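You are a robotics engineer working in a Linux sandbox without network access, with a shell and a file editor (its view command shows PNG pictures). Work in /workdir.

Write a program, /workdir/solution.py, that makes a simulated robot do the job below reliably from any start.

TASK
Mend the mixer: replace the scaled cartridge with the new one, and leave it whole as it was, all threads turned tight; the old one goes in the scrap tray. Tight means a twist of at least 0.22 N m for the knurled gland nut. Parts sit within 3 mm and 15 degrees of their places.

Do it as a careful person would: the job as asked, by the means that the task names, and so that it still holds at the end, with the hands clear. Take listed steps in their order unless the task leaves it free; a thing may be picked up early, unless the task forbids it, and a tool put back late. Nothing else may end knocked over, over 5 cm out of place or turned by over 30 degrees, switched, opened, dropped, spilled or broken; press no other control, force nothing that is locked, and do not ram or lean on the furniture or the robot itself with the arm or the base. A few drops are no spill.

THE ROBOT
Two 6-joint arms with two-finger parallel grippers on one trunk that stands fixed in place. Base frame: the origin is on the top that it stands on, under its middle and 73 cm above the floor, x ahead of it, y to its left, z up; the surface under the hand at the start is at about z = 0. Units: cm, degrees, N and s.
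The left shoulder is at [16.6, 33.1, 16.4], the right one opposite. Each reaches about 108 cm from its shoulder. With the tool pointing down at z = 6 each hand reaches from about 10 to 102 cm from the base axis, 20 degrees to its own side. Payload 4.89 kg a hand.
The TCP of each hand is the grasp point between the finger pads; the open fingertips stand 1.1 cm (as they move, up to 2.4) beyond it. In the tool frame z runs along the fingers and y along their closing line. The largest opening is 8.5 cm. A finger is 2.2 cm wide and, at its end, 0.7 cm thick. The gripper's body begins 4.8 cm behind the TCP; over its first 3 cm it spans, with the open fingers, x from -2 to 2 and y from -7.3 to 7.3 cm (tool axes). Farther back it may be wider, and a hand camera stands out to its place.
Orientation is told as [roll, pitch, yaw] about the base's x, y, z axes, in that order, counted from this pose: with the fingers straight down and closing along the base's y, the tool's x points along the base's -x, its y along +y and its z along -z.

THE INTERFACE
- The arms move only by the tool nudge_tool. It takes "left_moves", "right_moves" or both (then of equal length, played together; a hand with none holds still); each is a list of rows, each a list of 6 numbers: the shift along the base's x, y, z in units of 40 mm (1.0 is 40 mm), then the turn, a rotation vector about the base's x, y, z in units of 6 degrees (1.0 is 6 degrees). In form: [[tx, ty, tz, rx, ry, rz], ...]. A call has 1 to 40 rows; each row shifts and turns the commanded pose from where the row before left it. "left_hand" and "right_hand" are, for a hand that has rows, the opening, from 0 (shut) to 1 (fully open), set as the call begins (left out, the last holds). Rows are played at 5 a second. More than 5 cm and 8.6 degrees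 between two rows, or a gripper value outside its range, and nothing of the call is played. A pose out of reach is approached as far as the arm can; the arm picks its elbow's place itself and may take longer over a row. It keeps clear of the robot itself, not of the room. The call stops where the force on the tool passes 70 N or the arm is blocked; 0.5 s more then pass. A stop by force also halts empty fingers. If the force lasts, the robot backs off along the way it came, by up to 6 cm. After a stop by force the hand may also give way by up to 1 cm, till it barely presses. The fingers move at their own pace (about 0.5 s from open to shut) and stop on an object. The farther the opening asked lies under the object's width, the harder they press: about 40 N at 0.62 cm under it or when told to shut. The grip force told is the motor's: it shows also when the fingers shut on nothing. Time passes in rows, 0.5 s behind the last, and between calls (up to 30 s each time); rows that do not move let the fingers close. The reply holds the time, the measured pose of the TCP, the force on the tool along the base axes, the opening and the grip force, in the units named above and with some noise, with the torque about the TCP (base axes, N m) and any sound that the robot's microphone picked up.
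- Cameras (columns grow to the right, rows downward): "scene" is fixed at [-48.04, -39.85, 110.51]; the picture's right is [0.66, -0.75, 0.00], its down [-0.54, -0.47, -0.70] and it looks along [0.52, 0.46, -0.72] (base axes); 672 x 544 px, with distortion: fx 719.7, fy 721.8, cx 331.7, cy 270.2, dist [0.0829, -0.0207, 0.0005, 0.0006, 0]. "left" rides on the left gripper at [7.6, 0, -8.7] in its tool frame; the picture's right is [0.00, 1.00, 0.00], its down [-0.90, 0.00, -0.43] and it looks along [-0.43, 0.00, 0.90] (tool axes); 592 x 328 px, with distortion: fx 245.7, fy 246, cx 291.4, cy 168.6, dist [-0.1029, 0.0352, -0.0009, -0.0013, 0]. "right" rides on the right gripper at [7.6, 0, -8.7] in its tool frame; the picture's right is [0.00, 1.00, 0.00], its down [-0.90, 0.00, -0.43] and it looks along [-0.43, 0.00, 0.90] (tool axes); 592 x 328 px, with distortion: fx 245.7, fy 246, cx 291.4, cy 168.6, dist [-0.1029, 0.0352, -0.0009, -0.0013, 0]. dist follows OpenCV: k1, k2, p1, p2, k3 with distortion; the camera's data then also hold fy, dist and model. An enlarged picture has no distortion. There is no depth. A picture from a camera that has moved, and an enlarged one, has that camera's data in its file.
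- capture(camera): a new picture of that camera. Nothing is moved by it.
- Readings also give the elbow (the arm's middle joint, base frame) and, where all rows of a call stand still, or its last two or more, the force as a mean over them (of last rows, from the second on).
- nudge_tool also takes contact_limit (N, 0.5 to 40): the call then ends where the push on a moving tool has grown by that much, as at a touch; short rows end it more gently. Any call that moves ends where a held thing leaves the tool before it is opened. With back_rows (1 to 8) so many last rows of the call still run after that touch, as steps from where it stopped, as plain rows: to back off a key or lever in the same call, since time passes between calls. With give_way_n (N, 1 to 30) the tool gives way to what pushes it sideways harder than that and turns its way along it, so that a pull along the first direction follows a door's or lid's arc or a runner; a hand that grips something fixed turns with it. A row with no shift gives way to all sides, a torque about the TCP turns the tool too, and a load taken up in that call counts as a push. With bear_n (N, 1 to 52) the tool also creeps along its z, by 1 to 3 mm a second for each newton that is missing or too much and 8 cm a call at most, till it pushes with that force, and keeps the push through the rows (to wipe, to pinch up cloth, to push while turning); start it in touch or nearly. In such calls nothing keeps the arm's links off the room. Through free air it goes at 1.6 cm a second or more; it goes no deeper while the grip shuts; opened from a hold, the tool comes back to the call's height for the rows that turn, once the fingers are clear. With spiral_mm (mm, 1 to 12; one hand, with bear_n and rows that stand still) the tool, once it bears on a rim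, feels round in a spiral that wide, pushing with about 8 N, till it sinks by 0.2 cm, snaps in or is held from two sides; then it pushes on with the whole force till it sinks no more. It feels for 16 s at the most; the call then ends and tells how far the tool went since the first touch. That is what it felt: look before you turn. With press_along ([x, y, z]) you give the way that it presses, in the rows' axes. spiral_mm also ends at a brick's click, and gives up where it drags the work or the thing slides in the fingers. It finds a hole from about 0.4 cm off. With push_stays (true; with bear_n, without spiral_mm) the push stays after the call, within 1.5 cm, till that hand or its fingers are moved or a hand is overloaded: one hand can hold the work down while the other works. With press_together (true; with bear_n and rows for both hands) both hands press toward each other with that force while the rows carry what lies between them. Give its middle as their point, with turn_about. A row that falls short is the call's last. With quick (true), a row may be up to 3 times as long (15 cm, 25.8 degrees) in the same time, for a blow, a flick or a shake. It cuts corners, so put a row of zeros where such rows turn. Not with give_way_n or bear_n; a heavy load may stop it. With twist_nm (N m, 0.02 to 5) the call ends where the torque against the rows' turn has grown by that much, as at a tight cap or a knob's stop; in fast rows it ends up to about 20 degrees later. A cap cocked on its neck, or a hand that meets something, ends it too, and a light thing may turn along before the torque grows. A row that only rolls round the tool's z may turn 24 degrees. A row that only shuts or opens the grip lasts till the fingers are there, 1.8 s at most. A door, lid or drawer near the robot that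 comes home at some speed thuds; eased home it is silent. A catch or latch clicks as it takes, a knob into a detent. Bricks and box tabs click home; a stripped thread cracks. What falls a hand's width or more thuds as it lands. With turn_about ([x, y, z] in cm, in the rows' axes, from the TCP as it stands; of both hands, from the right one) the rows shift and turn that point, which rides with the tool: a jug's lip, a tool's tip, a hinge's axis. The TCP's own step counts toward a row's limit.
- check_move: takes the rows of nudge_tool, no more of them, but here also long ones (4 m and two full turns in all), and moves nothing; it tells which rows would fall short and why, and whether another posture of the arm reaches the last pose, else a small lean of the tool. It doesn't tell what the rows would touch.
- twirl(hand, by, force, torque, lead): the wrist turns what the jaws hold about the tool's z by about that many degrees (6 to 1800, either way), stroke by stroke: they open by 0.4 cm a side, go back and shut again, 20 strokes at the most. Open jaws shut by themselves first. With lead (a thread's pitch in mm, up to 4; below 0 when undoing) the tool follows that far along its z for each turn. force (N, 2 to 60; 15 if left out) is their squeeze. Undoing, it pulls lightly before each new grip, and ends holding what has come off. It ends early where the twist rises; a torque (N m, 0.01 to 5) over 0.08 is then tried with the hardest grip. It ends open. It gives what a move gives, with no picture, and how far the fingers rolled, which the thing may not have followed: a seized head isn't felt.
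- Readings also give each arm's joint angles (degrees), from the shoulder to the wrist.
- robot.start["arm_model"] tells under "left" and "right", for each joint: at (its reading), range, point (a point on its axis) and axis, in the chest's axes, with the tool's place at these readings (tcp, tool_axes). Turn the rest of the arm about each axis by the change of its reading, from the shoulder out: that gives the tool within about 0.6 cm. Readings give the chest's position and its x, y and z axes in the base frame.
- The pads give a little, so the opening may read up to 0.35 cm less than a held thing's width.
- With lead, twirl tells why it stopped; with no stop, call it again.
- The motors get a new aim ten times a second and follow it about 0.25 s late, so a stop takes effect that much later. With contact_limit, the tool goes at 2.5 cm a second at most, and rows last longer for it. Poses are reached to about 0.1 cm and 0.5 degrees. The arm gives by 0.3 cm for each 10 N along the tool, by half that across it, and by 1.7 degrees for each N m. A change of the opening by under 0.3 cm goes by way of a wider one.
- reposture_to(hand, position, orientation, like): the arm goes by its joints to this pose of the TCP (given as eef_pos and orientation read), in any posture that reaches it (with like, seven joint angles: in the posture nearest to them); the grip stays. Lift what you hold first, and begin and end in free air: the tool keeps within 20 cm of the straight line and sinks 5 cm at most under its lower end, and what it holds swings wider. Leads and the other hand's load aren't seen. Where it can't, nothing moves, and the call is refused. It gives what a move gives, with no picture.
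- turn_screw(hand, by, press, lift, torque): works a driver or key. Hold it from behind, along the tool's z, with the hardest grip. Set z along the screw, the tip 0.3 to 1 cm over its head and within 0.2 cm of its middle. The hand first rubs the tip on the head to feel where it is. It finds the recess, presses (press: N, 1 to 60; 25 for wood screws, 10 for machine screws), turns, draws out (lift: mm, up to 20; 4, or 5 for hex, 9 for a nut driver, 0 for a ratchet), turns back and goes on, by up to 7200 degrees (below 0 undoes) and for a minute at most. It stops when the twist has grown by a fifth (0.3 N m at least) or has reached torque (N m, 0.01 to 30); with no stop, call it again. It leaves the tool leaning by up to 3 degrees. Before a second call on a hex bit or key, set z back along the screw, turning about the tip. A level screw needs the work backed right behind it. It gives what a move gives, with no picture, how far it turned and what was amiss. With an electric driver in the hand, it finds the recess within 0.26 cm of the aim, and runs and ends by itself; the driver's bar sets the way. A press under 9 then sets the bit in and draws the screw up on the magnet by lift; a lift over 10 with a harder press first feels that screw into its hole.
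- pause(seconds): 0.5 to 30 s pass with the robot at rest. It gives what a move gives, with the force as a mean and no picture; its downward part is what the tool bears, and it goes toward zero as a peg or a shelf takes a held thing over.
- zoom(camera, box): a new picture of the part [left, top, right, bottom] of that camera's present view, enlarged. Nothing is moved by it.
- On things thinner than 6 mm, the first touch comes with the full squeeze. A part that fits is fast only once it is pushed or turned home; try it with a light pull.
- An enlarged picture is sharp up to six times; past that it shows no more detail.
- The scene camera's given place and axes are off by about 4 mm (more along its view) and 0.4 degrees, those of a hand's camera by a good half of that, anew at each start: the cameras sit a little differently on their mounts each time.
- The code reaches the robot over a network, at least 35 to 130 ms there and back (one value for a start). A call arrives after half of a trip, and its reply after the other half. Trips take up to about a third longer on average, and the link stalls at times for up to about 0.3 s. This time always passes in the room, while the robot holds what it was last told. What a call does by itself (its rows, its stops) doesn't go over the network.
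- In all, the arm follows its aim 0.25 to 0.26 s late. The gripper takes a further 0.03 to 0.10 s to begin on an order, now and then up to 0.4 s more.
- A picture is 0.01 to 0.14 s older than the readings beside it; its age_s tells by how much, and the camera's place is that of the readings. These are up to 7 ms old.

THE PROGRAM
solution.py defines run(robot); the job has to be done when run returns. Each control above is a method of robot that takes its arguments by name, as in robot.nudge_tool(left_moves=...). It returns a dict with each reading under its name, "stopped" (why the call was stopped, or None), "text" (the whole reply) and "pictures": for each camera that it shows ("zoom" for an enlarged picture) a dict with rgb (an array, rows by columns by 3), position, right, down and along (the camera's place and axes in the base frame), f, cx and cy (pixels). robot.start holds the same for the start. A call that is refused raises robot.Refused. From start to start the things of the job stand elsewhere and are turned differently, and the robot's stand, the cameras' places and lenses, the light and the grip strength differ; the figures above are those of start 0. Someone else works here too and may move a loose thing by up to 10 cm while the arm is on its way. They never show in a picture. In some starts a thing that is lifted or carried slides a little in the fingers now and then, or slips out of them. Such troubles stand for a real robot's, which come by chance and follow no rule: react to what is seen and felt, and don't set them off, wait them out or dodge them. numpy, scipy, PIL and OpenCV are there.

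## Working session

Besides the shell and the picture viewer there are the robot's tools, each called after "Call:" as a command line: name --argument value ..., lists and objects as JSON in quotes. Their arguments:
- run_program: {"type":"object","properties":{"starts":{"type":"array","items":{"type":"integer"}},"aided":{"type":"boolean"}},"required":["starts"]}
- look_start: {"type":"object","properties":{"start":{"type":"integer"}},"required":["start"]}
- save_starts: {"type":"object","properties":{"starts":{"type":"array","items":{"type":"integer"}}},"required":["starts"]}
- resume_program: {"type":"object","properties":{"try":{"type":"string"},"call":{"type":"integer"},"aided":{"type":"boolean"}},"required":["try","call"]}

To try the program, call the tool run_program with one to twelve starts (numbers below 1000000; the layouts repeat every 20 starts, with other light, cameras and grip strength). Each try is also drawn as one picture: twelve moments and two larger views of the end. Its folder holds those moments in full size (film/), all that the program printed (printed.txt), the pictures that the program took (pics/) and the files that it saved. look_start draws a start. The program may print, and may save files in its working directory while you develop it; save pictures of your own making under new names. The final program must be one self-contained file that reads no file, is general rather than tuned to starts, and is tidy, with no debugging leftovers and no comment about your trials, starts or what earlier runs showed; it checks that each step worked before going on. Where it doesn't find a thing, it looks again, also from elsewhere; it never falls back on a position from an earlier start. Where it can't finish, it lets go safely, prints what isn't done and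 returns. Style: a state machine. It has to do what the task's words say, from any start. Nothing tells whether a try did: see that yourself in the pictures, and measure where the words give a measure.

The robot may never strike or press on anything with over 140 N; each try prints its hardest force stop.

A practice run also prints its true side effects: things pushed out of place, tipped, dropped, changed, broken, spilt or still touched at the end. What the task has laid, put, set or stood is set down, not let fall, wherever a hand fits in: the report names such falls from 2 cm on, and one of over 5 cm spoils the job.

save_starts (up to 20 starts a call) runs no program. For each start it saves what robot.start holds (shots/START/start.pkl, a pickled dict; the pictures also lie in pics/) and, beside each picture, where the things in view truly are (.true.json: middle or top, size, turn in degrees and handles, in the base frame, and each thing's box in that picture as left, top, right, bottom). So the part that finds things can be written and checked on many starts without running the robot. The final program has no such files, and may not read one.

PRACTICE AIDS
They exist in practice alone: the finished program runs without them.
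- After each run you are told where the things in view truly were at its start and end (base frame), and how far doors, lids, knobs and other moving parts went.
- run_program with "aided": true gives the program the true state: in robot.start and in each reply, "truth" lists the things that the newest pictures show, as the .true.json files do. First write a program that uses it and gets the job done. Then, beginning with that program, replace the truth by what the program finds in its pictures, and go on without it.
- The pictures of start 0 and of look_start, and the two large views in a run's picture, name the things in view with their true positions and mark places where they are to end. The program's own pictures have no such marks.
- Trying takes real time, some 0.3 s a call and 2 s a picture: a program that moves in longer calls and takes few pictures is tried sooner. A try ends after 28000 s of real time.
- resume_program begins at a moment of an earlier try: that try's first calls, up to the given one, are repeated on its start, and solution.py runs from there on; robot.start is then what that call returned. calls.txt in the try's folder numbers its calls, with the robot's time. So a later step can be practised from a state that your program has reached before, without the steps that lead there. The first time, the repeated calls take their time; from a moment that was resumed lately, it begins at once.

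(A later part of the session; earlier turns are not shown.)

Call:
run_program --starts '[471,472,473,474,475,476,477,478,479,481,482,490]' --aided true

```text
start 471: the program ran to its end; ended at 830 s after 656 calls; force stops 0; side effects: none; picture: runs/051_start471/film.png
truly, at the start (base frame, cm): new cartridge middle [20.2, 1.1, 3.2], turned 40.0 degrees; mixer lever middle [32.0, 5.0, 10.0], turned -90.0 degrees; chrome dome middle [34.0, 5.0, 6.9], turned -90.0 degrees; scrap tray top [33.5, -22.1, 0.4], turned -170.0 degrees; mixer leaflet middle [54.7, 9.6, 13.3], turned -94.0 degrees; scrap tray middle [33.5, -22.1, 1.3], turned -170.0 degrees
truly, at the end (base frame, cm): mixer lever middle [32.1, 5.0, 10.0], turned -90.0 degrees; chrome dome middle [34.0, 5.0, 6.9], turned -89.0 degrees; scaled cartridge middle [33.5, -22.0, 3.6], turned -71.0 degrees; scrap tray top [33.5, -22.2, 0.4], turned -170.0 degrees; mixer leaflet middle [54.7, 9.6, 13.3], turned -94.0 degrees; scrap tray middle [33.5, -22.2, 1.3], turned -170.0 degrees
[181] The scaled cartridge slipped from the fingers.
[196] The scaled cartridge is not seen where it was.
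[357] The new cartridge slipped from the fingers.
[395] The new cartridge slipped from the fingers.
[602] The gland nut took a twist of 0.35 N m.
[656] Done: the mixer is whole with its new cartridge, and the scaled one is in the tray.
[656] t 829.5 real 672 extra: reco:scaled-tra#181 sear:scaled-tra#184 ap sear:scaled-tra#196 ap appr:scaled-tra#251 gr li se sear:scaled-tra#286 appr:scaled-tra#291 gr li se re ch appr:scaled-tra#320 grip:scaled-tra#327 lift:scaled-tra#330 set_:scaled-tra#333 re ch reco:new-mix#357 sear:new-mix#360 ap gr li reco:new-mix#395 sear:new-mix#398 ap gr li se appr:new-mix#431 grip:new-mix#438 lift:new-mix#442 re ch

start 472: the program ran to its end; ended at 631 s after 510 calls; force stops 0; side effects: none; picture: runs/051_start472/film.png
truly, at the start (base frame, cm): new cartridge middle [44.9, 18.1, 3.2], turned 87.0 degrees; mixer lever middle [32.0, 15.0, 10.0], turned -90.0 degrees; chrome dome middle [34.0, 15.0, 6.9], turned -90.0 degrees; mixer leaflet middle [59.2, 22.1, 13.3], turned -93.0 degrees; scrap tray middle [32.2, -14.1, 1.3], turned -79.0 degrees
truly, at the end (base frame, cm): new cartridge middle [34.0, 15.0, 7.2], turned 89.0 degrees; mixer lever middle [32.0, 15.0, 10.0], turned -89.0 degrees; chrome dome middle [34.0, 15.0, 6.9], turned -90.0 degrees; scaled cartridge middle [31.9, -14.0, 3.6], turned 13.0 degrees; scrap tray top [32.2, -14.1, 0.4], turned -79.0 degrees; mixer leaflet middle [59.2, 22.1, 13.3], turned -93.0 degrees; scrap tray middle [32.2, -14.1, 1.3], turned -79.0 degrees
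[133] The gland nut slipped from the fingers.
[182] The scaled cartridge slipped from the fingers.
[307] The gland nut slipped from the fingers.
[455] The gland nut took a twist of 0.27 N m.
[510] Done: the mixer is whole with its new cartridge, and the scaled one is in the tray.
[510] t 630.9 real 510 extra: reco:nut-tab#133 sear:nut-tab#136 reco:scaled-tra#182 sear:scaled-tra#185 ap gr li se ap gr li se re ch reco:nut-mix#307 sear:nut-mix#310 ap gr li

start 473: the program ran to its end; ended at 976 s after 976 calls; force stops 0; side effects: none; picture: runs/051_start473/film.png
truly, at the start (base frame, cm): new cartridge middle [40.3, 10.0, 3.2], turned -34.0 degrees; mixer lever middle [32.0, 10.0, 10.0], turned -90.0 degrees; chrome dome middle [34.0, 10.0, 6.9], turned -90.0 degrees; scrap tray top [29.6, -11.3, 0.4], turned -64.0 degrees; mixer leaflet middle [56.4, 3.4, 13.3], turned -97.0 degrees; scrap tray middle [29.6, -11.3, 1.3], turned -64.0 degrees
truly, at the end (base frame, cm): new cartridge middle [34.0, 10.0, 7.2], turned -91.0 degrees; mixer lever middle [32.1, 10.0, 10.0], turned -90.0 degrees; chrome dome middle [34.0, 10.0, 6.9], turned -88.0 degrees; scaled cartridge middle [29.4, -11.5, 3.6], turned 130.0 degrees; scrap tray top [29.6, -11.3, 0.4], turned -64.0 degrees; mixer leaflet middle [56.4, 3.4, 13.3], turned -97.0 degrees; scrap tray middle [29.6, -11.3, 1.3], turned -64.0 degrees
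[58] The lever slipped from the fingers.
[415] The scaled cartridge slipped from the fingers.
[544] The gland nut slipped from the fingers.
[709] The gland nut took a twist of 0.30 N m.
[719] The dome is not seen where it was.
[766] The lever slipped from the fingers.
[976] Done: the mixer is whole with its new cartridge, and the scaled one is in the tray.
[976] t 975.8 real 752 extra: reco:lever-tab#58 sear:lever-tab#61 ap gr li se se set_:lever-tab#178 sear:lever-tab#240 ap gr li set_:lever-tab#262 re ch sear:lever-tab#272 appr:lever-tab#277 grip:lever-tab#283 lift:lever-tab#286 set_:lever-tab#289 re ch reco:scaled-tra#415 sear:scaled-tra#418 ap gr li se ap gr li se re ch reco:nut-mix#544 sear:nut-mix#547 ap gr li in sear:dome-mix#719 ap reco:lever-mix#766 sear:lever-mix#769 ap gr li sear:lever-mix#847 ap gr li se se set_:lever-mix#874 set_:lever-mix#885 set_:lever-mix#914 re ch appr:lever-mix#950 grip:lever-mix#957 lift:lever-mix#960 in re ch

start 474: the program ran to its end; ended at 1001 s after 751 calls; force stops 0; side effects: none; picture: runs/051_start474/film.png
truly, at the start (base frame, cm): new cartridge middle [30.2, -4.8, 3.2], turned -47.0 degrees; mixer lever middle [27.0, 10.0, 10.0], turned -90.0 degrees; chrome dome middle [29.0, 10.0, 6.9], turned -90.0 degrees; scrap tray top [17.5, -13.4, 0.4], turned 131.0 degrees; mixer leaflet middle [52.4, 9.9, 13.3], turned -78.0 degrees
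truly, at the end (base frame, cm): new cartridge middle [29.0, 10.0, 7.2], turned -87.0 degrees; mixer lever middle [23.0, 12.4, 1.6], turned -128.0 degrees; chrome dome middle [29.0, 10.0, 6.9], turned -90.0 degrees; scaled cartridge middle [17.3, -13.5, 3.6], turned 54.0 degrees; scrap tray top [17.5, -13.3, 0.4], turned 131.0 degrees; mixer leaflet middle [52.4, 9.9, 13.3], turned -78.0 degrees; scrap tray middle [17.5, -13.3, 1.3], turned 131.0 degrees
[65] The lever slipped from the fingers.
[93] The dome slipped from the fingers.
[187] The scaled cartridge slipped from the fingers.
[205] The scaled cartridge slipped from the fingers.
[252] The scaled cartridge slipped from the fingers.
[459] The gland nut took a twist of 0.28 N m.
[475] The dome slipped from the fingers.
[520] The lever slipped from the fingers.
[750] Gave up: step APPROACH failed 14 times.
[751] Not done: lever fitted to the mixer.
[751] t 1000.9 real 794 extra: reco:lever-tab#65 sear:lever-tab#68 reco:dome-tab#93 sear:dome-tab#96 reco:scaled-tra#187 sear:scaled-tra#190 ap gr li reco:scaled-tra#205 sear:scaled-tra#208 ap gr li se appr:scaled-tra#240 grip:scaled-tra#247 lift:scaled-tra#250 reco:scaled-tra#252 sear:scaled-tra#255 appr:scaled-tra#259 grip:scaled-tra#265 lift:scaled-tra#269 se re ch reco:dome-mix#475 sear:dome-mix#478 ap gr li reco:lever-mix#520 sear:lever-mix#523 ap sear:lever-mix#533 ap gr sear:lever-mix#552 appr:lever-mix#563 ma sear:lever-mix#563 appr:lever-mix#573 gr sear:lever-mix#582 appr:lever-mix#609 ma sear:lever-mix#609 appr:lever-mix#639 make:lever-mix#639 sear:lever-mix#639 appr:lever-mix#649 grip:lever-mix#655 sear:lever-mix#658 appr:lever-mix#685 grip:lever-mix#691 sear:lever-mix#694 appr:lever-mix#718 make:lever-mix#718 sear:lever-mix#718 appr:lever-mix#722 make:lever-mix#722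 sear:lever-mix#722 appr:lever-mix#726 appr:lever-mix#730 make:lever-mix#730 sear:lever-mix#730 appr:lever-mix#741 make:lever-mix#741 sear:lever-mix#741

start 475: the program ran to its end; ended at 655 s after 529 calls; force stops 0; side effects: none; picture: runs/051_start475/film.png
truly, at the start (base frame, cm): new cartridge middle [20.2, -9.3, 3.2], turned -98.0 degrees; mixer lever middle [22.0, 5.0, 10.0], turned -90.0 degrees; chrome dome middle [24.0, 5.0, 6.9], turned -90.0 degrees; scrap tray top [32.1, -23.5, 0.4], turned -73.0 degrees; mixer leaflet middle [43.7, 14.1, 13.3], turned -72.0 degrees; scrap tray middle [32.1, -23.5, 1.3], turned -73.0 degrees
truly, at the end (base frame, cm): mixer lever middle [22.0, 5.0, 10.0], turned -90.0 degrees; chrome dome middle [24.0, 5.0, 6.9], turned -90.0 degrees; scaled cartridge middle [31.9, -23.5, 3.6], turned -138.0 degrees; scrap tray top [32.1, -23.5, 0.4], turned -73.0 degrees; mixer leaflet middle [43.7, 14.1, 13.3], turned -72.0 degrees; scrap tray middle [32.1, -23.5, 1.3], turned -73.0 degrees
[150] The pressure ring slipped from the fingers.
[200] The scaled cartridge slipped from the fingers.
[370] The gland nut slipped from the fingers.
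[473] The gland nut took a twist of 0.36 N m.
[529] Done: the mixer is whole with its new cartridge, and the scaled one is in the tray.
[529] t 655.3 real 512 extra: reco:ring-tab#150 sear:ring-tab#153 ap gr li reco:scaled-tra#200 sear:scaled-tra#203 ap gr li se sear:scaled-tra#249 ap gr li se re ch appr:scaled-tra#277 grip:scaled-tra#284 lift:scaled-tra#287 set_:scaled-tra#290 re ch reco:nut-mix#370 sear:nut-mix#373 ap gr li in

start 476: the program ran to its end; ended at 654 s after 731 calls; force stops 0; side effects: none; picture: runs/051_start476/film.png
truly, at the start (base frame, cm): new cartridge middle [31.0, 12.4, 3.2], turned -164.0 degrees; mixer lever middle [22.0, 5.0, 10.0], turned -90.0 degrees; chrome dome middle [24.0, 5.0, 6.9], turned -90.0 degrees; scrap tray top [20.1, -16.0, 0.4], turned -61.0 degrees; mixer leaflet middle [47.1, 2.7, 13.3], turned -88.0 degrees
truly, at the end (base frame, cm): mixer lever middle [22.0, 5.0, 10.0], turned -89.0 degrees; chrome dome middle [24.0, 5.0, 6.9], turned -89.0 degrees; scaled cartridge middle [20.0, -16.1, 3.6], turned -108.0 degrees; scrap tray top [20.1, -16.0, 0.4], turned -61.0 degrees; mixer leaflet middle [47.1, 2.7, 13.3], turned -88.0 degrees; scrap tray middle [20.1, -16.0, 1.3], turned -61.0 degrees
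[182] The scaled cartridge slipped from the fingers.
[268] The pressure ring is not seen where it was.
[537] The pressure ring slipped from the fingers.
[675] The gland nut took a twist of 0.28 N m.
[731] Done: the mixer is whole with its new cartridge, and the scaled one is in the tray.
[731] t 653.9 real 533 extra: reco:scaled-tra#182 sear:scaled-tra#185 ap gr li se ap gr li se re ch sear:ring-mix#268 ap sear:ring-mix#301 ap gr reco:ring-mix#537 sear:ring-mix#540 appr:ring-mix#544 gr li

start 477: the program ran to its end; ended at 919 s after 664 calls; force stops 0; side effects: none; picture: runs/051_start477/film.png
truly, at the start (base frame, cm): new cartridge middle [19.7, 13.3, 3.2], turned 76.0 degrees; mixer lever middle [32.0, 10.0, 10.0], turned -90.0 degrees; chrome dome middle [34.0, 10.0, 6.9], turned -90.0 degrees; scrap tray top [33.9, -8.8, 0.4], turned 98.0 degrees; mixer leaflet middle [60.5, 15.1, 13.3], turned -82.0 degrees; scrap tray middle [33.9, -8.8, 1.3], turned 98.0 degrees
truly, at the end (base frame, cm): mixer lever middle [32.1, 10.0, 10.0], turned -90.0 degrees; chrome dome middle [34.0, 10.0, 6.9], turned -157.0 degrees; scaled cartridge middle [34.0, -8.9, 3.6], turned 0.0 degrees; scrap tray top [34.6, -8.8, 0.4], turned 99.0 degrees; mixer leaflet middle [60.5, 15.1, 13.3], turned -82.0 degrees; scrap tray middle [34.6, -8.8, 1.3], turned 99.0 degrees
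[91] The dome slipped from the fingers.
[138] The gland nut slipped from the fingers.
[161] The pressure ring slipped from the fingers.
[187] The scaled cartridge slipped from the fingers.
[205] The scaled cartridge slipped from the fingers.
[216] The scaled cartridge is not seen where it was.
[291] The scaled cartridge is not seen where it was.
[566] The gland nut took a twist of 0.35 N m.
[581] The dome slipped from the fingers.
[664] Done: the mixer is whole with its new cartridge, and the scaled one is in the tray.
[664] t 919.2 real 725 extra: reco:dome-tab#91 sear:dome-tab#94 reco:nut-tab#138 sear:nut-tab#141 reco:ring-tab#161 sear:ring-tab#164 reco:scaled-tra#187 sear:scaled-tra#190 ap gr li reco:scaled-tra#205 sear:scaled-tra#208 ap sear:scaled-tra#216 appr:scaled-tra#226 gr sear:scaled-tra#237 appr:scaled-tra#285 sear:scaled-tra#291 appr:scaled-tra#300 grip:scaled-tra#306 li se sear:scaled-tra#322 appr:scaled-tra#331 grip:scaled-tra#337 lift:scaled-tra#340 se re ch appr:scaled-tra#354 grip:scaled-tra#361 lift:scaled-tra#365 set_:scaled-tra#368 re ch reco:dome-mix#581 sear:dome-mix#584 ap gr li ap gr li re ch

start 478: the program ran to its end; ended at 700 s after 560 calls; force stops 0; side effects: none; picture: runs/051_start478/film.png
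truly, at the start (base frame, cm): new cartridge middle [10.5, 0.4, 3.2], turned -16.0 degrees; mixer lever middle [27.0, 15.0, 10.0], turned -90.0 degrees; chrome dome middle [29.0, 15.0, 6.9], turned -90.0 degrees; scrap tray top [24.1, -9.5, 0.4], turned 41.0 degrees; mixer leaflet middle [48.6, 23.8, 13.3], turned -99.0 degrees; scrap tray middle [24.1, -9.5, 1.3], turned 41.0 degrees
truly, at the end (base frame, cm): mixer lever middle [27.0, 15.0, 10.0], turned -90.0 degrees; chrome dome middle [29.0, 15.0, 6.9], turned -65.0 degrees; scaled cartridge middle [23.8, -9.6, 3.6], turned -9.0 degrees; scrap tray top [24.0, -9.4, 0.4], turned 41.0 degrees; mixer leaflet middle [50.2, 24.0, 13.3], turned -96.0 degrees; scrap tray middle [24.0, -9.4, 1.3], turned 41.0 degrees
[68] The lever slipped from the fingers.
[139] The gland nut slipped from the fingers.
[188] The scaled cartridge slipped from the fingers.
[294] The pressure ring slipped from the fingers.
[316] The pressure ring slipped from the fingers.
[469] The gland nut took a twist of 0.30 N m.
[477] The dome is not seen where it was.
[502] The dome slipped from the fingers.
[560] Done: the mixer is whole with its new cartridge, and the scaled one is in the tray.
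[560] t 700.2 real 549 extra: reco:lever-tab#68 sear:lever-tab#71 reco:nut-tab#139 sear:nut-tab#142 reco:scaled-tra#188 sear:scaled-tra#191 ap ap gr li se appr:scaled-tra#232 gr li se re ch reco:ring-mix#294 sear:ring-mix#297 ap gr li reco:ring-mix#316 sear:ring-mix#319 ap gr li appr:ring-mix#348 grip:ring-mix#355 lift:ring-mix#358 in re ch sear:dome-mix#477 ap reco:dome-mix#502 sear:dome-mix#505 ap gr li in

start 479: the program ran to its end; ended at 1322 s after 1059 calls; force stops 0; side effects: mixer nut on the floor; mixer worn was dropped, not set down; picture: runs/051_start479/film.png
truly, at the start (base frame, cm): new cartridge middle [40.4, 5.2, 3.2], turned 158.0 degrees; mixer lever middle [32.0, 20.0, 10.0], turned -90.0 degrees; chrome dome middle [34.0, 20.0, 6.9], turned -90.0 degrees; scrap tray top [31.4, -8.7, 0.4], turned -52.0 degrees; mixer leaflet middle [58.1, 14.5, 13.3], turned -84.0 degrees; scrap tray middle [31.4, -8.7, 1.3], turned -52.0 degrees
truly, at the end (base frame, cm): new cartridge middle [34.0, 20.0, 7.2], turned -90.0 degrees; pressure ring middle [34.0, 20.0, 7.6], turned -123.0 degrees; mixer lever middle [19.3, 12.0, 1.1], turned -60.0 degrees; chrome dome middle [27.0, 4.9, 1.9], turned -90.0 degrees; scaled cartridge middle [31.5, -8.5, 3.6], turned -22.0 degrees; scrap tray top [31.6, -8.9, 0.4], turned -52.0 degrees; scrap tray middle [31.6, -8.9, 1.3], turned -52.0 degrees; mixer leaflet middle [58.1, 14.5, 13.3], turned -84.0 degrees
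[80] The dome slipped from the fingers.
[150] The gland nut slipped from the fingers.
[273] The pressure ring slipped from the fingers.
[296] The scaled cartridge slipped from the fingers.
[315] The scaled cartridge slipped from the fingers.
[400] The new cartridge slipped from the fingers.
[527] The gland nut slipped from the fingers.
[1058] Gave up: step SEARCH failed 14 times.
[1059] Not done: gland nut fitted to the mixer; dome fitted to the mixer; lever fitted to the mixer.
[1059] t 1321.9 real 894 extra: reco:dome-tab#80 sear:dome-tab#83 ap gr li reco:nut-tab#150 sear:nut-tab#153 ap gr li se sear:nut-tab#182 ap gr li se re ch reco:ring-tab#273 sear:ring-tab#276 reco:scaled-tra#296 sear:scaled-tra#299 ap gr li reco:scaled-tra#315 sear:scaled-tra#318 ap gr li se se appr:scaled-tra#360 grip:scaled-tra#367 lift:scaled-tra#370 set_:scaled-tra#373 re ch reco:new-mix#400 sear:new-mix#403 ap gr li sear:new-mix#432 ap gr li se re ch appr:new-mix#460 grip:new-mix#467 lift:new-mix#470 in re ch reco:nut-mix#527 sear:nut-mix#530 sear:nut-mix#566 sear:nut-mix#602 sear:nut-mix#639 sear:nut-mix#679 sear:nut-mix#717 sear:nut-mix#753 sear:nut-mix#789 sear:nut-mix#827 sear:nut-mix#867 sear:nut-mix#903 sear:nut-mix#943 sear:nut-mix#984 sear:nut-mix#1022

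start 481: the program ran to its end; ended at 676 s after 566 calls; force stops 0; side effects: none; picture: runs/051_start481/film.png
truly, at the start (base frame, cm): new cartridge middle [30.3, 0.4, 3.2], turned -23.0 degrees; mixer lever middle [22.0, 10.0, 10.0], turned -90.0 degrees; chrome dome middle [24.0, 10.0, 6.9], turned -90.0 degrees; scrap tray top [20.3, -5.6, 0.4], turned -105.0 degrees; mixer leaflet middle [49.1, 6.5, 13.3], turned -100.0 degrees
truly, at the end (base frame, cm): mixer lever middle [22.0, 10.0, 10.0], turned -90.0 degrees; chrome dome middle [24.0, 10.0, 6.9], turned -90.0 degrees; scaled cartridge middle [19.9, -5.5, 3.6], turned -89.0 degrees; scrap tray top [20.3, -5.6, 0.4], turned -105.0 degrees; mixer leaflet middle [49.2, 6.5, 13.3], turned -100.0 degrees; scrap tray middle [20.3, -5.6, 1.3], turned -105.0 degrees
[131] The gland nut slipped from the fingers.
[178] The scaled cartridge slipped from the fingers.
[221] The new cartridge slipped from the fingers.
[340] The pressure ring slipped from the fingers.
[511] The gland nut took a twist of 0.30 N m.
[566] Done: the mixer is whole with its new cartridge, and the scaled one is in the tray.
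[566] t 676.2 real 548 extra: reco:nut-tab#131 sear:nut-tab#134 reco:scaled-tra#178 sear:scaled-tra#181 ap gr li se reco:new-mix#221 sear:new-mix#224 ap gr li sear:new-mix#250 ap gr li se re ch appr:new-mix#293 grip:new-mix#300 lift:new-mix#303 re ch reco:ring-mix#340 sear:ring-mix#343 ap gr li in

start 482: the program ran to its end; ended at 691 s after 545 calls; force stops 0; side effects: mixer worn was dropped, not set down; picture: runs/051_start482/film.png
truly, at the start (base frame, cm): new cartridge middle [30.2, 32.4, 3.2], turned 69.0 degrees; mixer lever middle [32.0, 20.0, 10.0], turned -90.0 degrees; chrome dome middle [34.0, 20.0, 6.9], turned -90.0 degrees; scrap tray top [18.8, 4.2, 0.4], turned 100.0 degrees; mixer leaflet middle [54.5, 21.1, 13.3], turned -76.0 degrees; scrap tray middle [18.8, 4.2, 1.3], turned 100.0 degrees
truly, at the end (base frame, cm): new cartridge middle [34.0, 20.0, 7.2], turned -91.0 degrees; mixer lever middle [32.1, 20.0, 10.0], turned -90.0 degrees; chrome dome middle [34.0, 20.0, 6.9], turned -89.0 degrees; scaled cartridge middle [18.5, 4.0, 3.6], turned -97.0 degrees; scrap tray top [18.8, 4.2, 0.4], turned 100.0 degrees; mixer leaflet middle [54.5, 21.1, 13.3], turned -76.0 degrees; scrap tray middle [18.8, 4.2, 1.3], turned 100.0 degrees
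[63] The lever slipped from the fingers.
[233] The scaled cartridge slipped from the fingers.
[361] The pressure ring slipped from the fingers.
[490] The gland nut took a twist of 0.37 N m.
[545] Done: the mixer is whole with its new cartridge, and the scaled one is in the tray.
[545] t 691.4 real 534 extra: reco:lever-tab#63 sear:lever-tab#66 ap gr li se sear:lever-tab#92 ap gr li se re ch reco:scaled-tra#233 sear:scaled-tra#236 ap gr li se sear:scaled-tra#262 ap gr li se re ch appr:scaled-tra#291 grip:scaled-tra#298 lift:scaled-tra#301 set_:scaled-tra#304 re ch reco:ring-mix#361 sear:ring-mix#364 ap gr li in

start 490: the program ran to its end; ended at 697 s after 532 calls; force stops 0; side effects: none; picture: runs/051_start490/film.png
truly, at the start (base frame, cm): new cartridge middle [9.9, 2.1, 3.2], turned 169.0 degrees; mixer lever middle [22.0, 15.0, 10.0], turned -90.0 degrees; chrome dome middle [24.0, 15.0, 6.9], turned -90.0 degrees; scrap tray top [18.9, -10.8, 0.4], turned -122.0 degrees; mixer leaflet middle [40.5, 18.8, 13.3], turned -86.0 degrees; scrap tray middle [18.9, -10.8, 1.3], turned -122.0 degrees
truly, at the end (base frame, cm): mixer lever middle [22.1, 15.1, 10.0], turned -90.0 degrees; chrome dome middle [24.0, 15.0, 6.9], turned -88.0 degrees; scaled cartridge middle [19.0, -11.1, 3.6], turned -28.0 degrees; scrap tray top [19.5, -10.2, 0.4], turned -121.0 degrees; mixer leaflet middle [41.6, 19.1, 13.3], turned -84.0 degrees; scrap tray middle [19.5, -10.2, 1.3], turned -121.0 degrees
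[136] The gland nut slipped from the fingers.
[185] The pressure ring slipped from the fingers.
[235] The scaled cartridge slipped from the fingers.
[262] The scaled cartridge slipped from the fingers.
[334] The new cartridge slipped from the fingers.
[475] The gland nut took a twist of 0.29 N m.
[532] Done: the mixer is whole with its new cartridge, and the scaled one is in the tray.
[532] t 697.2 real 542 extra: reco:nut-tab#136 sear:nut-tab#139 ap gr li se reco:ring-tab#185 sear:ring-tab#188 ap gr li se reco:scaled-tra#235 sear:scaled-tra#238 ap gr li reco:scaled-tra#262 sear:scaled-tra#265 ap gr li se appr:scaled-tra#294 grip:scaled-tra#301 lift:scaled-tra#304 se re ch reco:new-mix#334 sear:new-mix#337 ap gr li in
```

```bash
cd /workdir; for s in 479 482; do echo == $s; awk '/FORCED DROP in tray/{f=1} /APPROACH new-mix 1/{exit} f' runs/051_start$s/log.txt | grep -B1 -A0 "RELEASE\|RECOVER\|find_resting\|refit" | grep -v "^--\|zoom" | cut -c1-175; done; for s in 474 477 490; do echo == $s;  awk '/FORCED DROP in tray/{f=1} /RECOVER scaled-tra 2/{exit} f' runs/051_start$s/log.txt | tail -12 | cut -c1-200; done
```

```text
== 479
## FORCED DROP in tray
## RECOVER scaled-tra 1 t 318.0
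##    find_resting scaled 0.75 foot [31.66 -8.98  1.15] tilt 81 yaw -137 | err [ 0.17 -0.12 -0.64] tilt 76 dyaw -9 (1.3s)
##    find_resting scaled 0.00 None (1.4s)
##    refit scaled 0.63 foot [31.62 -8.85  1.5 ] tilt 76 yaw -141 | err [ 0.04  0.01 -0.02] tilt 76 dyaw -13 (0.1s)
##    find_resting scaled 0.54 foot [ 33.62 -11.38   2.42] tilt 104 yaw -62 | err [-1.8   2.35 -0.68] tilt 76 dyaw 66 (1.5s)
##    refit scaled 0.69 foot [31.6  -8.86  1.51] tilt 76 yaw -141 | err [ 0.03  0.01 -0.02] tilt 76 dyaw -13 (0.1s)
##    find_resting scaled 0.58 foot [ 33.65 -11.45   2.42] tilt 104 yaw -48 | err [-1.77  2.28 -0.68] tilt 76 dyaw 80 (1.6s)
315 nudge {moves: 8} t=345.8 p=[32.95, -10.6, 16.05] o=[0.1, -30.0, 128.5] F=[0.5, -0.6, -0.6] T=0.0 w=0.57 gf=36.9 
## RECOVER scaled-tra 2 t 345.8
##    find_resting scaled 0.74 foot [31.85 -3.76  1.71] tilt 91 yaw 16 | err [-0.03 -0.05 -0.04] tilt 90 dyaw -89 (1.5s)
##    refit scaled 0.75 foot [31.82 -3.76  1.62] tilt 89 yaw 14 | err [-0.04 -0.05 -0.04] tilt 90 dyaw 89 (0.2s)
##    find_resting scaled 0.75 foot [31.82 -3.76  1.62] tilt 89 yaw 14 | err [-0.04 -0.05 -0.04] tilt 90 dyaw 89 (1.4s)
##    refit scaled 0.73 foot [31.85 -3.74  1.64] tilt 90 yaw 15 | err [-0.01 -0.03 -0.04] tilt 90 dyaw 90 (0.1s)
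##    find_resting scaled 0.73 foot [31.85 -3.74  1.64] tilt 90 yaw 15 | err [-0.01 -0.03 -0.04] tilt 90 dyaw 90 (1.6s)
357 nudge {moves: 18, contact_limit: 4} t=405.8 p=[51.61, -15.76, 5.53] o=[0.0, 59.7, -150.2] F=[0.3, 0.4, 0.3] T=0.0 w=1.58 gf=38.4 stopped in row 8 (right hand): CONTACT
## RELEASE scaled-tra 1 t 405.8
##    refit scaled 0.69 foot [ 52.94 -15.02  -0.  ] tilt 0 yaw 67 | err [ 0.04 -0.02 -0.  ] tilt 0 dyaw -1 (0.1s)
##    refit scaled 0.75 foot [ 52.91 -15.03   0.  ] tilt 0 yaw 68 | err [ 0.01 -0.03 -0.  ] tilt 0 dyaw 0 (0.2s)
##    refit scaled 0.70 foot [ 52.93 -15.03   0.  ] tilt 0 yaw 68 | err [ 0.03 -0.03 -0.  ] tilt 0 dyaw 0 (0.2s)
381 nudge {moves: 18, contact_limit: 4} t=436.7 p=[31.57, -8.46, 6.36] o=[-0.2, 0.0, 0.7] F=[0.7, 0.1, 0.2] T=0.04 w=1.61 gf=39.0 stopped in row 8 (right hand): CONTACT
## RELEASE scaled-tra 2 t 436.7
##    refit scaled 0.74 foot [31.49 -8.5   0.4 ] tilt 0 yaw 68 | err [-0.01  0.    0.  ] tilt 0 dyaw 0 (0.1s)
== 482
## FORCED DROP in tray
## RECOVER scaled-tra 1 t 288.9
##    find_resting scaled 0.70 foot [11.69  3.76  1.31] tilt 92 yaw -35 | err [ 0.01  0.12 -0.08] tilt 90 dyaw -29 (1.2s)
##    refit scaled 0.64 foot [11.57  3.64  1.07] tilt 87 yaw 122 | err [-0.11  0.01 -0.08] tilt 90 dyaw -52 (0.1s)
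##    find_resting scaled 0.69 foot [11.61  3.64  1.34] tilt 92 yaw 55 | err [-0.07  0.01 -0.08] tilt 90 dyaw 61 (1.4s)
##    refit scaled 0.62 foot [11.52  3.66  1.07] tilt 87 yaw 118 | err [-0.15  0.03 -0.08] tilt 90 dyaw -56 (0.1s)
##    find_resting scaled 0.62 foot [11.54  3.66  1.09] tilt 87 yaw 123 | err [-0.14  0.03 -0.06] tilt 90 dyaw -51 (1.3s)
260 nudge {moves: 18, contact_limit: 4} t=327.6 p=[38.07, -9.03, 2.67] o=[-0.1, -18.7, 0.5] F=[0.3, -1.0, 1.2] T=-0.04 w=1.54 gf=29.6 hardest press of base, trunk or arm so fa
## RELEASE scaled-tra 1 t 327.6
##    find_resting scaled 0.76 foot [33.67 -9.18  1.13] tilt 88 yaw -45 | err [-0.03 -0.09 -0.08] tilt 90 dyaw -45 (1.6s)
##    refit scaled 0.71 foot [33.67 -9.15  1.15] tilt 89 yaw -66 | err [-0.03 -0.06 -0.08] tilt 90 dyaw -66 (0.1s)
##    find_resting scaled 0.71 foot [33.69 -9.15  1.16] tilt 89 yaw -64 | err [-0.01 -0.06 -0.06] tilt 90 dyaw -64 (1.5s)
##    refit scaled 0.73 foot [33.66 -9.15  1.17] tilt 89 yaw -71 | err [-0.04 -0.06 -0.08] tilt 90 dyaw -71 (0.2s)
##    find_resting scaled 0.73 foot [33.69 -9.15  1.18] tilt 89 yaw -69 | err [-0.01 -0.06 -0.06] tilt 90 dyaw -69 (1.4s)
288 nudge {moves: 18, contact_limit: 4} t=367.7 p=[38.21, -8.91, 5.51] o=[0.0, 58.7, -0.2] F=[-0.6, 0.3, 0.8] T=-0.01 w=1.58 gf=30.0 hardest press of base, trunk or arm so far
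## RELEASE scaled-tra 2 t 367.7
##    refit scaled 0.66 foot [36.91 -8.92  0.  ] tilt 0 yaw 174 | err [ 0.01 -0.02 -0.  ] tilt 0 dyaw -0 (0.1s)
##    refit scaled 0.74 foot [36.94 -8.88  0.  ] tilt 0 yaw 174 | err [ 0.04  0.02 -0.  ] tilt 0 dyaw -0 (0.1s)
##    refit scaled 0.69 foot [36.9  -8.88  0.  ] tilt 0 yaw 174 | err [ 0.    0.02 -0.  ] tilt 0 dyaw 0 (0.1s)
312 nudge {moves: 18, contact_limit: 4} t=393.4 p=[18.51, 4.06, 6.33] o=[0.1, -0.4, -1.2] F=[-0.7, -0.4, 0.9] T=-0.01 w=1.59 gf=29.9 hardest press of base, trunk or arm so far
## RELEASE scaled-tra 3 t 393.4
##    refit scaled 0.74 foot [18.53  4.05  0.4 ] tilt 0 yaw 173 | err [ 0.03  0.05 -0.  ] tilt 0 dyaw -0 (0.1s)
== 474
##    find_resting scaled 0.67 foot [ 13.33 -11.54   1.62] tilt 90 yaw -78 | err [-0.01 -0.02 -0.06] tilt 90 dyaw -87 (1.6s)
199 nudge {moves: 5, hand: 0.42} t=251.2 p=[18.72, -10.7, 6.2] o=[0.0, -30.0, -171.0] F=[-0.2, 0.0, -0.3] T=0.06 w=3.61 gf=0.0 
200 zoom approach_scaled-tra
##    refit scaled 0.66 foot [ 13.35 -11.56   1.63] tilt 90 yaw -80 | err [ 0.01 -0.05 -0.06] tilt 90 dyaw -89 (0.1s)
##    find_resting scaled 0.66 foot [ 13.35 -11.56   1.63] tilt 90 yaw -80 | err [ 0.01 -0.05 -0.06] tilt 90 dyaw -89 (1.4s)
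## GRIP scaled-tra 2 t 251.2
201 nudge {moves: 1, hand: 0.42} t=253.7 p=[18.72, -10.7, 6.21] o=[-0.1, -30.0, -171.0] F=[-0.7, 0.0, 0.3] T=0.0 w=3.61 gf=0.1 
202 nudge {moves: 11, contact_limit: 6} t=256.7 p=[18.64, -10.67, 3.19] o=[-0.1, -30.0, -170.9] F=[0.2, -0.3, 0.2] T=0.02 w=3.61 gf=0.1 
203 nudge {moves: 1, hand: 0.0} t=257.9 p=[18.64, -10.65, 3.12] o=[-0.1, -30.0, -170.9] F=[-0.3, -0.8, -0.1] T=-0.04 w=1.63 gf=27.6 
## LIFT scaled-tra 2 t 257.9
204 nudge {moves: 6} t=259.7 p=[18.68, -10.7, 4.59] o=[-0.1, -30.0, -170.9] F=[0.5, 0.1, -0.5] T=0.03 w=0.01 gf=3.7 
205 nudge {moves: 8} t=260.8 p=[18.7, -10.69, 6.07] o=[-0.1, -30.0, -170.9] F=[0.4, -0.4, -0.3] T=0.02 w=0.01 gf=21.2 stopped in row 3 (right hand): the held thing left the tool; the commanded pose is
== 477
##    find_resting scaled 0.64 foot [28.6  -9.55  1.2 ] tilt 89 yaw -85 | err [-0.08  0.01 -0.04] tilt 90 dyaw 89 (1.5s)
199 nudge {moves: 6, hand: 0.56} t=249.4 p=[26.46, -9.8, 6.03] o=[-0.3, -30.1, 6.4] F=[0.0, -0.6, 0.2] T=-0.02 w=4.81 gf=0.1 
200 zoom approach_scaled-tra
##    refit scaled 0.62 foot [28.58 -9.54  1.22] tilt 89 yaw -85 | err [-0.1   0.02 -0.04] tilt 90 dyaw 89 (0.1s)
##    find_resting scaled 0.62 foot [28.58 -9.54  1.22] tilt 89 yaw -85 | err [-0.1   0.02 -0.04] tilt 90 dyaw 89 (1.7s)
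## GRIP scaled-tra 2 t 249.4
201 nudge {moves: 1, hand: 0.56} t=252.2 p=[26.36, -9.78, 6.05] o=[-0.3, -30.1, 6.4] F=[0.9, 0.0, 0.7] T=-0.02 w=4.81 gf=0.0 
202 nudge {moves: 11, contact_limit: 6} t=255.0 p=[26.38, -9.73, 3.11] o=[-0.3, -30.1, 6.4] F=[-0.4, -0.2, 0.5] T=0.02 w=4.81 gf=0.0 
203 nudge {moves: 1, hand: 0.0} t=256.2 p=[26.38, -9.73, 3.12] o=[-0.3, -30.1, 6.4] F=[0.5, 0.0, -0.4] T=0.01 w=2.52 gf=32.9 
## LIFT scaled-tra 2 t 256.2
204 nudge {moves: 6} t=258.1 p=[26.4, -9.69, 5.18] o=[0.2, -30.4, 6.2] F=[-2.2, -0.4, 17.1] T=0.04 w=0.57 gf=31.3 
205 nudge {moves: 8} t=260.3 p=[26.37, -9.79, 16.03] o=[-0.3, -30.1, 6.4] F=[1.3, -0.5, 0.2] T=0.01 w=0.57 gf=31.1 
== 490
##    find_resting scaled 0.46 foot [ 16.14 -11.51   1.93] tilt 82 yaw -75 | err [-0.22 -0.06 -0.34] tilt 68 dyaw 50 (1.3s)
256 nudge {moves: 5, hand: 0.42} t=310.1 p=[12.38, -13.05, 7.34] o=[-0.1, -14.8, -158.9] F=[-0.9, -0.5, 0.2] T=0.03 w=3.6 gf=0.1 
257 zoom approach_scaled-tra
##    refit scaled 0.55 foot [ 16.01 -11.56   1.35] tilt 70 yaw -175 | err [-0.2  -0.04 -0.27] tilt 68 dyaw -50 (0.1s)
##    find_resting scaled 0.35 foot [ 15.75 -11.67   2.07] tilt 97 yaw -62 | err [-0.66 -0.1  -1.04] tilt 68 dyaw 63 (1.4s)
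## GRIP scaled-tra 2 t 310.1
258 nudge {moves: 1, hand: 0.42} t=312.5 p=[12.31, -12.99, 7.36] o=[-0.1, -14.7, -158.9] F=[0.9, 0.1, -0.1] T=0.0 w=3.6 gf=0.1 
259 nudge {moves: 11, contact_limit: 6} t=315.2 p=[12.36, -12.98, 4.06] o=[-0.1, -14.8, -158.9] F=[-0.1, 0.5, 0.0] T=-0.01 w=3.6 gf=0.0 
260 nudge {moves: 1, hand: 0.0} t=316.4 p=[12.38, -12.97, 4.14] o=[-0.1, -14.8, -158.9] F=[0.3, 0.5, 0.2] T=-0.01 w=1.55 gf=32.7 
## LIFT scaled-tra 2 t 316.4
261 nudge {moves: 5} t=318.0 p=[12.25, -12.96, 5.54] o=[-0.1, -14.7, -158.9] F=[0.0, 0.9, 0.0] T=0.02 w=1.55 gf=32.8 
262 nudge {moves: 7} t=320.0 p=[12.37, -12.88, 14.42] o=[-0.2, -14.5, -158.9] F=[0.0, 0.4, 1.1] T=-0.04 w=0.0 gf=26.2 stopped in row 7 (right hand): the held thing left the tool; the commanded pose is
```

```bash
cd /workdir; awk '/RECOVER lever-mix 1/{f=1} f{print; n++} n>170{exit}' runs/051_start474/log.txt | grep "^##\|contact_limit\|hand: 0}" | grep -v None | cut -c1-200 | head -60; ls runs/051_start474/5[2-8]*appr* runs/051_start474/{19,20}*appr* runs/051_start477/{19,20}*appr* runs/051_start479/3[01]*appr* runs/051_start490/2[56]*appr*
```

```text
## RECOVER lever-mix 1 t 667.1
## The lever slipped from the fingers.
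## SEARCH lever-mix 1 t 671.6
##    find_resting lever 0.60 foot [21.43 13.53  2.14] tilt 180 yaw 145 | err [ 0.01  0.02 -0.53] tilt 168 dyaw -177 (1.2s)
##    find_resting lever 0.29 foot [25.56  5.4   2.45] tilt 108 yaw -80 | err [ 1.24 -5.31  0.34] tilt 168 dyaw -42 (1.2s)
##    find_resting lever 0.49 foot [ 4.43 -6.91  1.44] tilt 96 yaw 90 | err [-17.51 -21.15  -0.77] tilt 168 dyaw 128 (1.1s)
##    find_resting lever 0.67 foot [21.33 13.73  2.14] tilt 180 yaw 146 | err [-0.07  0.26 -0.53] tilt 168 dyaw -176 (1.2s)
## APPROACH lever-mix 2 t 682.0
## MAKE_WAY lever-mix 1 t 682.0
## SEARCH lever-mix 2 t 682.0
##    find_resting lever 0.60 foot [21.2  13.66  2.14] tilt 180 yaw 146 | err [-0.2   0.18 -0.53] tilt 168 dyaw -176 (1.2s)
##    find_resting lever 0.55 foot [21.24 13.63  2.35] tilt 169 yaw 144 | err [-0.02  0.1   0.01] tilt 168 dyaw -178 (1.2s)
##    find_resting lever 0.38 foot [25.73  4.77  1.97] tilt 82 yaw -88 | err [ 1.6  -5.73  0.3 ] tilt 168 dyaw -50 (1.2s)
##    find_resting lever 0.62 foot [21.3  13.59  2.14] tilt 180 yaw 140 | err [-0.22 -0.04 -0.53] tilt 168 dyaw 178 (1.3s)
## APPROACH lever-mix 3 t 696.4
##    refit lever 0.59 foot [21.23 13.66  2.14] tilt 180 yaw 145 | err [-0.2   0.14 -0.53] tilt 168 dyaw -177 (0.1s)
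##    find_resting lever 0.64 foot [21.23 13.66  2.14] tilt 180 yaw 147 | err [-0.15  0.21 -0.53] tilt 168 dyaw -175 (1.1s)
##    refit lever 0.67 foot [21.27 13.61  2.35] tilt 169 yaw 141 | err [-0.03  0.01  0.  ] tilt 168 dyaw 179 (0.1s)
##    find_resting lever 0.67 foot [21.27 13.61  2.35] tilt 169 yaw 141 | err [-0.03  0.01  0.  ] tilt 168 dyaw 179 (1.1s)
## GRIP lever-mix 2 t 708.5
551 nudge {moves: 10, contact_limit: 6} t=712.3 p=[21.02, 14.01, 5.02] o=[0.3, 14.7, 142.4] F=[-1.2, 3.8, -0.3] T=-0.05 w=4.65 gf=0.0 stopped in row 4 (right hand): CONTACT
## SEARCH lever-mix 3 t 714.3
##    find_resting lever 0.57 foot [21.19 13.59  2.14] tilt 180 yaw 138 | err [-0.37 -0.1  -0.53] tilt 168 dyaw 176 (1.1s)
##    find_resting lever 0.47 foot [21.78 13.98  2.67] tilt 168 yaw 139 | err [0.13 0.14 0.1 ] tilt 168 dyaw 177 (0.9s)
##    find_resting lever 0.24 foot [25.42  4.85  2.94] tilt 180 yaw 165 | err [ 4.28 -8.06  0.27] tilt 168 dyaw -157 (1.0s)
##    find_resting lever 0.69 foot [21.29 13.58  2.38] tilt 168 yaw 140 | err [-0.02  0.04 -0.07] tilt 168 dyaw 178 (0.9s)
## APPROACH lever-mix 4 t 728.9
## MAKE_WAY lever-mix 2 t 728.9
## SEARCH lever-mix 4 t 728.9
##    find_resting lever 0.59 foot [21.22 13.66  2.14] tilt 180 yaw 148 | err [-0.15  0.23 -0.53] tilt 168 dyaw -174 (1.1s)
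##    find_resting lever 0.53 foot [25.43  4.69  1.96] tilt 81 yaw 179 | err [ 4.35 -8.79  0.27] tilt 168 dyaw -143 (1.0s)
##    find_resting lever 0.61 foot [21.24 13.54  2.14] tilt 180 yaw 139 | err [-0.29 -0.11 -0.53] tilt 168 dyaw 177 (1.0s)
##    find_resting lever 0.25 foot [21.55  7.38  2.11] tilt 91 yaw 156 | err [-0.34 -5.03  2.42] tilt 168 dyaw -166 (1.0s)
## APPROACH lever-mix 5 t 743.7
##    refit lever 0.69 foot [21.27 13.63  2.39] tilt 170 yaw 141 | err [-0.05  0.03  0.01] tilt 168 dyaw 179 (0.1s)
##    find_resting lever 0.69 foot [21.27 13.63  2.39] tilt 170 yaw 141 | err [-0.05  0.03  0.02] tilt 168 dyaw 179 (1.1s)
##    refit lever 0.72 foot [21.22 13.68  2.39] tilt 170 yaw 141 | err [-0.1   0.08  0.01] tilt 168 dyaw 179 (0.1s)
##    find_resting lever 0.65 foot [21.17 13.73  2.47] tilt 170 yaw 142 | err [-0.16  0.13  0.08] tilt 168 dyaw 180 (1.2s)
## GRIP lever-mix 3 t 752.4
581 nudge {moves: 10, contact_limit: 6} t=756.0 p=[21.03, 14.07, 4.97] o=[-0.1, -14.7, -37.8] F=[-1.5, 2.3, -0.6] T=-0.02 w=4.61 gf=0.1 stopped in row 4 (right hand): CONTACT
## SEARCH lever-mix 5 t 757.8
##    find_resting lever 0.53 foot [21.25 13.7   2.14] tilt 180 yaw 148 | err [-0.11  0.28 -0.53] tilt 168 dyaw -174 (1.3s)
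##    find_resting lever 0.42 foot [25.6   1.95  2.08] tilt 87 yaw -89 | err [ 1.5  -8.54  0.29] tilt 168 dyaw -51 (1.3s)
##    find_resting lever 0.59 foot [21.27 13.57  2.14] tilt 180 yaw 145 | err [-0.14  0.08 -0.53] tilt 168 dyaw -177 (1.2s)
##    find_resting lever 0.42 foot [21.22 13.69  2.37] tilt 170 yaw 161 | err [0.21 0.65 0.06] tilt 168 dyaw -161 (1.1s)
##    find_resting lever 0.66 foot [21.24 13.58  2.14] tilt 180 yaw 146 | err [-0.17  0.1  -0.53] tilt 168 dyaw -176 (1.0s)
##    find_resting lever 0.43 foot [21.28 13.6   2.22] tilt 95 yaw 125 | err [0.25 0.27 0.26] tilt 168 dyaw 163 (1.1s)
##    find_resting lever 0.34 foot [25.53  4.76  2.07] tilt 87 yaw -90 | err [ 1.45 -5.73  0.26] tilt 168 dyaw -52 (1.1s)
## APPROACH lever-mix 6 t 794.4
## MAKE_WAY lever-mix 3 t 794.4
## SEARCH lever-mix 6 t 794.4
##    find_resting lever 0.53 foot [21.32 13.79  0.  ] tilt 0 yaw 143 | err [-0.14  0.23 -0.53] tilt 168 dyaw -179 (1.0s)
##    find_resting lever 0.58 foot [21.25 13.56  2.14] tilt 180 yaw 139 | err [-0.31 -0.11 -0.53] tilt 168 dyaw 177 (1.0s)
##    find_resting lever 0.58 foot [21.29 13.5   2.14] tilt 180 yaw 146 | err [-0.1   0.03 -0.53] tilt 168 dyaw -176 (1.2s)
##    find_resting lever 0.49 foot [25.63  4.36  2.08] tilt 88 yaw -88 | err [ 1.5  -6.15  0.31] tilt 168 dyaw -50 (1.3s)
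##    find_resting lever 0.61 foot [21.33 13.63  2.57] tilt 169 yaw 142 | err [0.04 0.11 0.13] tilt 168 dyaw -180 (1.1s)
##    find_resting lever 0.51 foot [25.43 15.7   2.37] tilt 104 yaw 178 | err [4.32 4.28 0.19] tilt 168 dyaw -144 (1.0s)
##    find_resting lever 0.32 foot [28.48  5.11  2.15] tilt 91 yaw -91 | err [ 4.46 -5.35  0.3 ] tilt 168 dyaw -53 (0.9s)
## APPROACH lever-mix 7 t 840.6
## MAKE_WAY lever-mix 4 t 840.6
runs/051_start474/198_approach_scaled-tra.pkl
runs/051_start474/200_approach_scaled-tra.pkl
runs/051_start474/547_approach_lever-mix.pkl
runs/051_start474/549_approach_lever-mix.pkl
runs/051_start474/577_approach_lever-mix.pkl
runs/051_start474/579_approach_lever-mix.pkl
runs/051_start477/198_approach_scaled-tra.pkl
runs/051_start477/200_approach_scaled-tra.pkl
runs/051_start479/308_approach_scaled-tra.pkl
runs/051_start479/310_approach_scaled-tra.pkl
runs/051_start490/255_approach_scaled-tra.pkl
runs/051_start490/257_approach_scaled-tra.pkl
```

```bash
cd /workdir; for f in runs/0[2-5]*/log.txt; do n=$(grep -o "hardest press of base[^|]*" $f | sort -u | tr '\n' ';' | cut -c1-260); [ -n "$n" ] && echo "$f $n"; done; grep -n -m1 -B8 -A4 "hardest press" runs/051_start482/log.txt | cut -c1-330
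```

```text
runs/028_start61/log.txt hardest press of base, trunk or arm so far: 215 N ;
runs/028_start69/log.txt hardest press of base, trunk or arm so far: 1017 N ;
runs/030_start239/log.txt hardest press of base, trunk or arm so far: 75 N ;
runs/048_start462/log.txt hardest press of base, trunk or arm so far: 81 N ;
runs/051_start482/log.txt hardest press of base, trunk or arm so far: 75 N ;
134-##    find_in_hand lever 0.58 foot [38.   -7.11 15.12] tilt 89 yaw 88 | err [-0.03  0.01 -0.05] tilt 90 dyaw 87 (0.1s)
135-## SET_DOWN lever-tab 3 t 128.3
136-112 nudge {moves: 24} t=133.9 p=[36.83, 5.42, 16.01] o=[-0.1, 58.3, -120.7] F=[0.2, 0.1, -0.9] T=-0.03 w=6.52 gf=29.7 
137-113 capture set_down_lever-tab
138-114 zoom set_down_lever-tab
139-##    find_in_hand lever 0.51 foot [38.94  5.09 13.79] tilt 1 yaw -39 | err [0.03 0.02 0.02] tilt 1 dyaw -2 (0.1s)
140-115 nudge {moves: 8} t=136.3 p=[36.87, 5.41, 4.2] o=[0.0, 58.6, -120.6] F=[0.0, 0.0, -1.6] T=0.0 w=6.52 gf=30.0 
141-116 nudge {moves: 5, contact_limit: 5} t=137.8 p=[36.88, 5.42, 2.83] o=[0.0, 58.6, -120.6] F=[0.2, -0.7, 0.0] T=-0.04 w=6.52 gf=30.0 
142:117 nudge {moves: 18, contact_limit: 4} t=139.5 p=[36.9, 5.44, 2.63] o=[0.3, 58.8, -120.4] F=[0.1, 0.0, -0.5] T=-0.01 w=6.52 gf=29.2 the right forearm leant on something, up to 76 N | hardest press of base, trunk or arm so far: 75 N | stops so far: 1 | stopped in row 6 (right hand): the arm was blocked (forearm on something 
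143-## RELEASE lever-tab 2 t 139.5
144-118 nudge {moves: 1, hand: 0.99} t=140.4 p=[36.91, 5.44, 2.67] o=[0.4, 58.9, -120.3] F=[-0.4, -0.5, 0.3] T=-0.01 w=8.52 gf=0.1 the right forearm leant on something, up to 34 N | hardest press of base, trunk or arm so far: 75 N | stops so far: 1
145-119 nudge {moves: 4} t=141.8 p=[36.92, 5.42, 8.56] o=[0.3, 58.8, -120.4] F=[-0.6, -0.5, -0.1] T=0.01 w=8.52 gf=0.1 the right forearm leant on something, up to 24 N | hardest press of base, trunk or arm so far: 75 N | stops so far: 1
146-## CHECK lever-tab 2 t 141.8
```

```bash
cd /workdir; C=3 W=600 H=333 python3 dev/data.py 051_start474/549* 051_start474/579* 051_start474/200* 051_start477/200* 051_start479/310* 051_start490/257*
```

```text
(no output)
```

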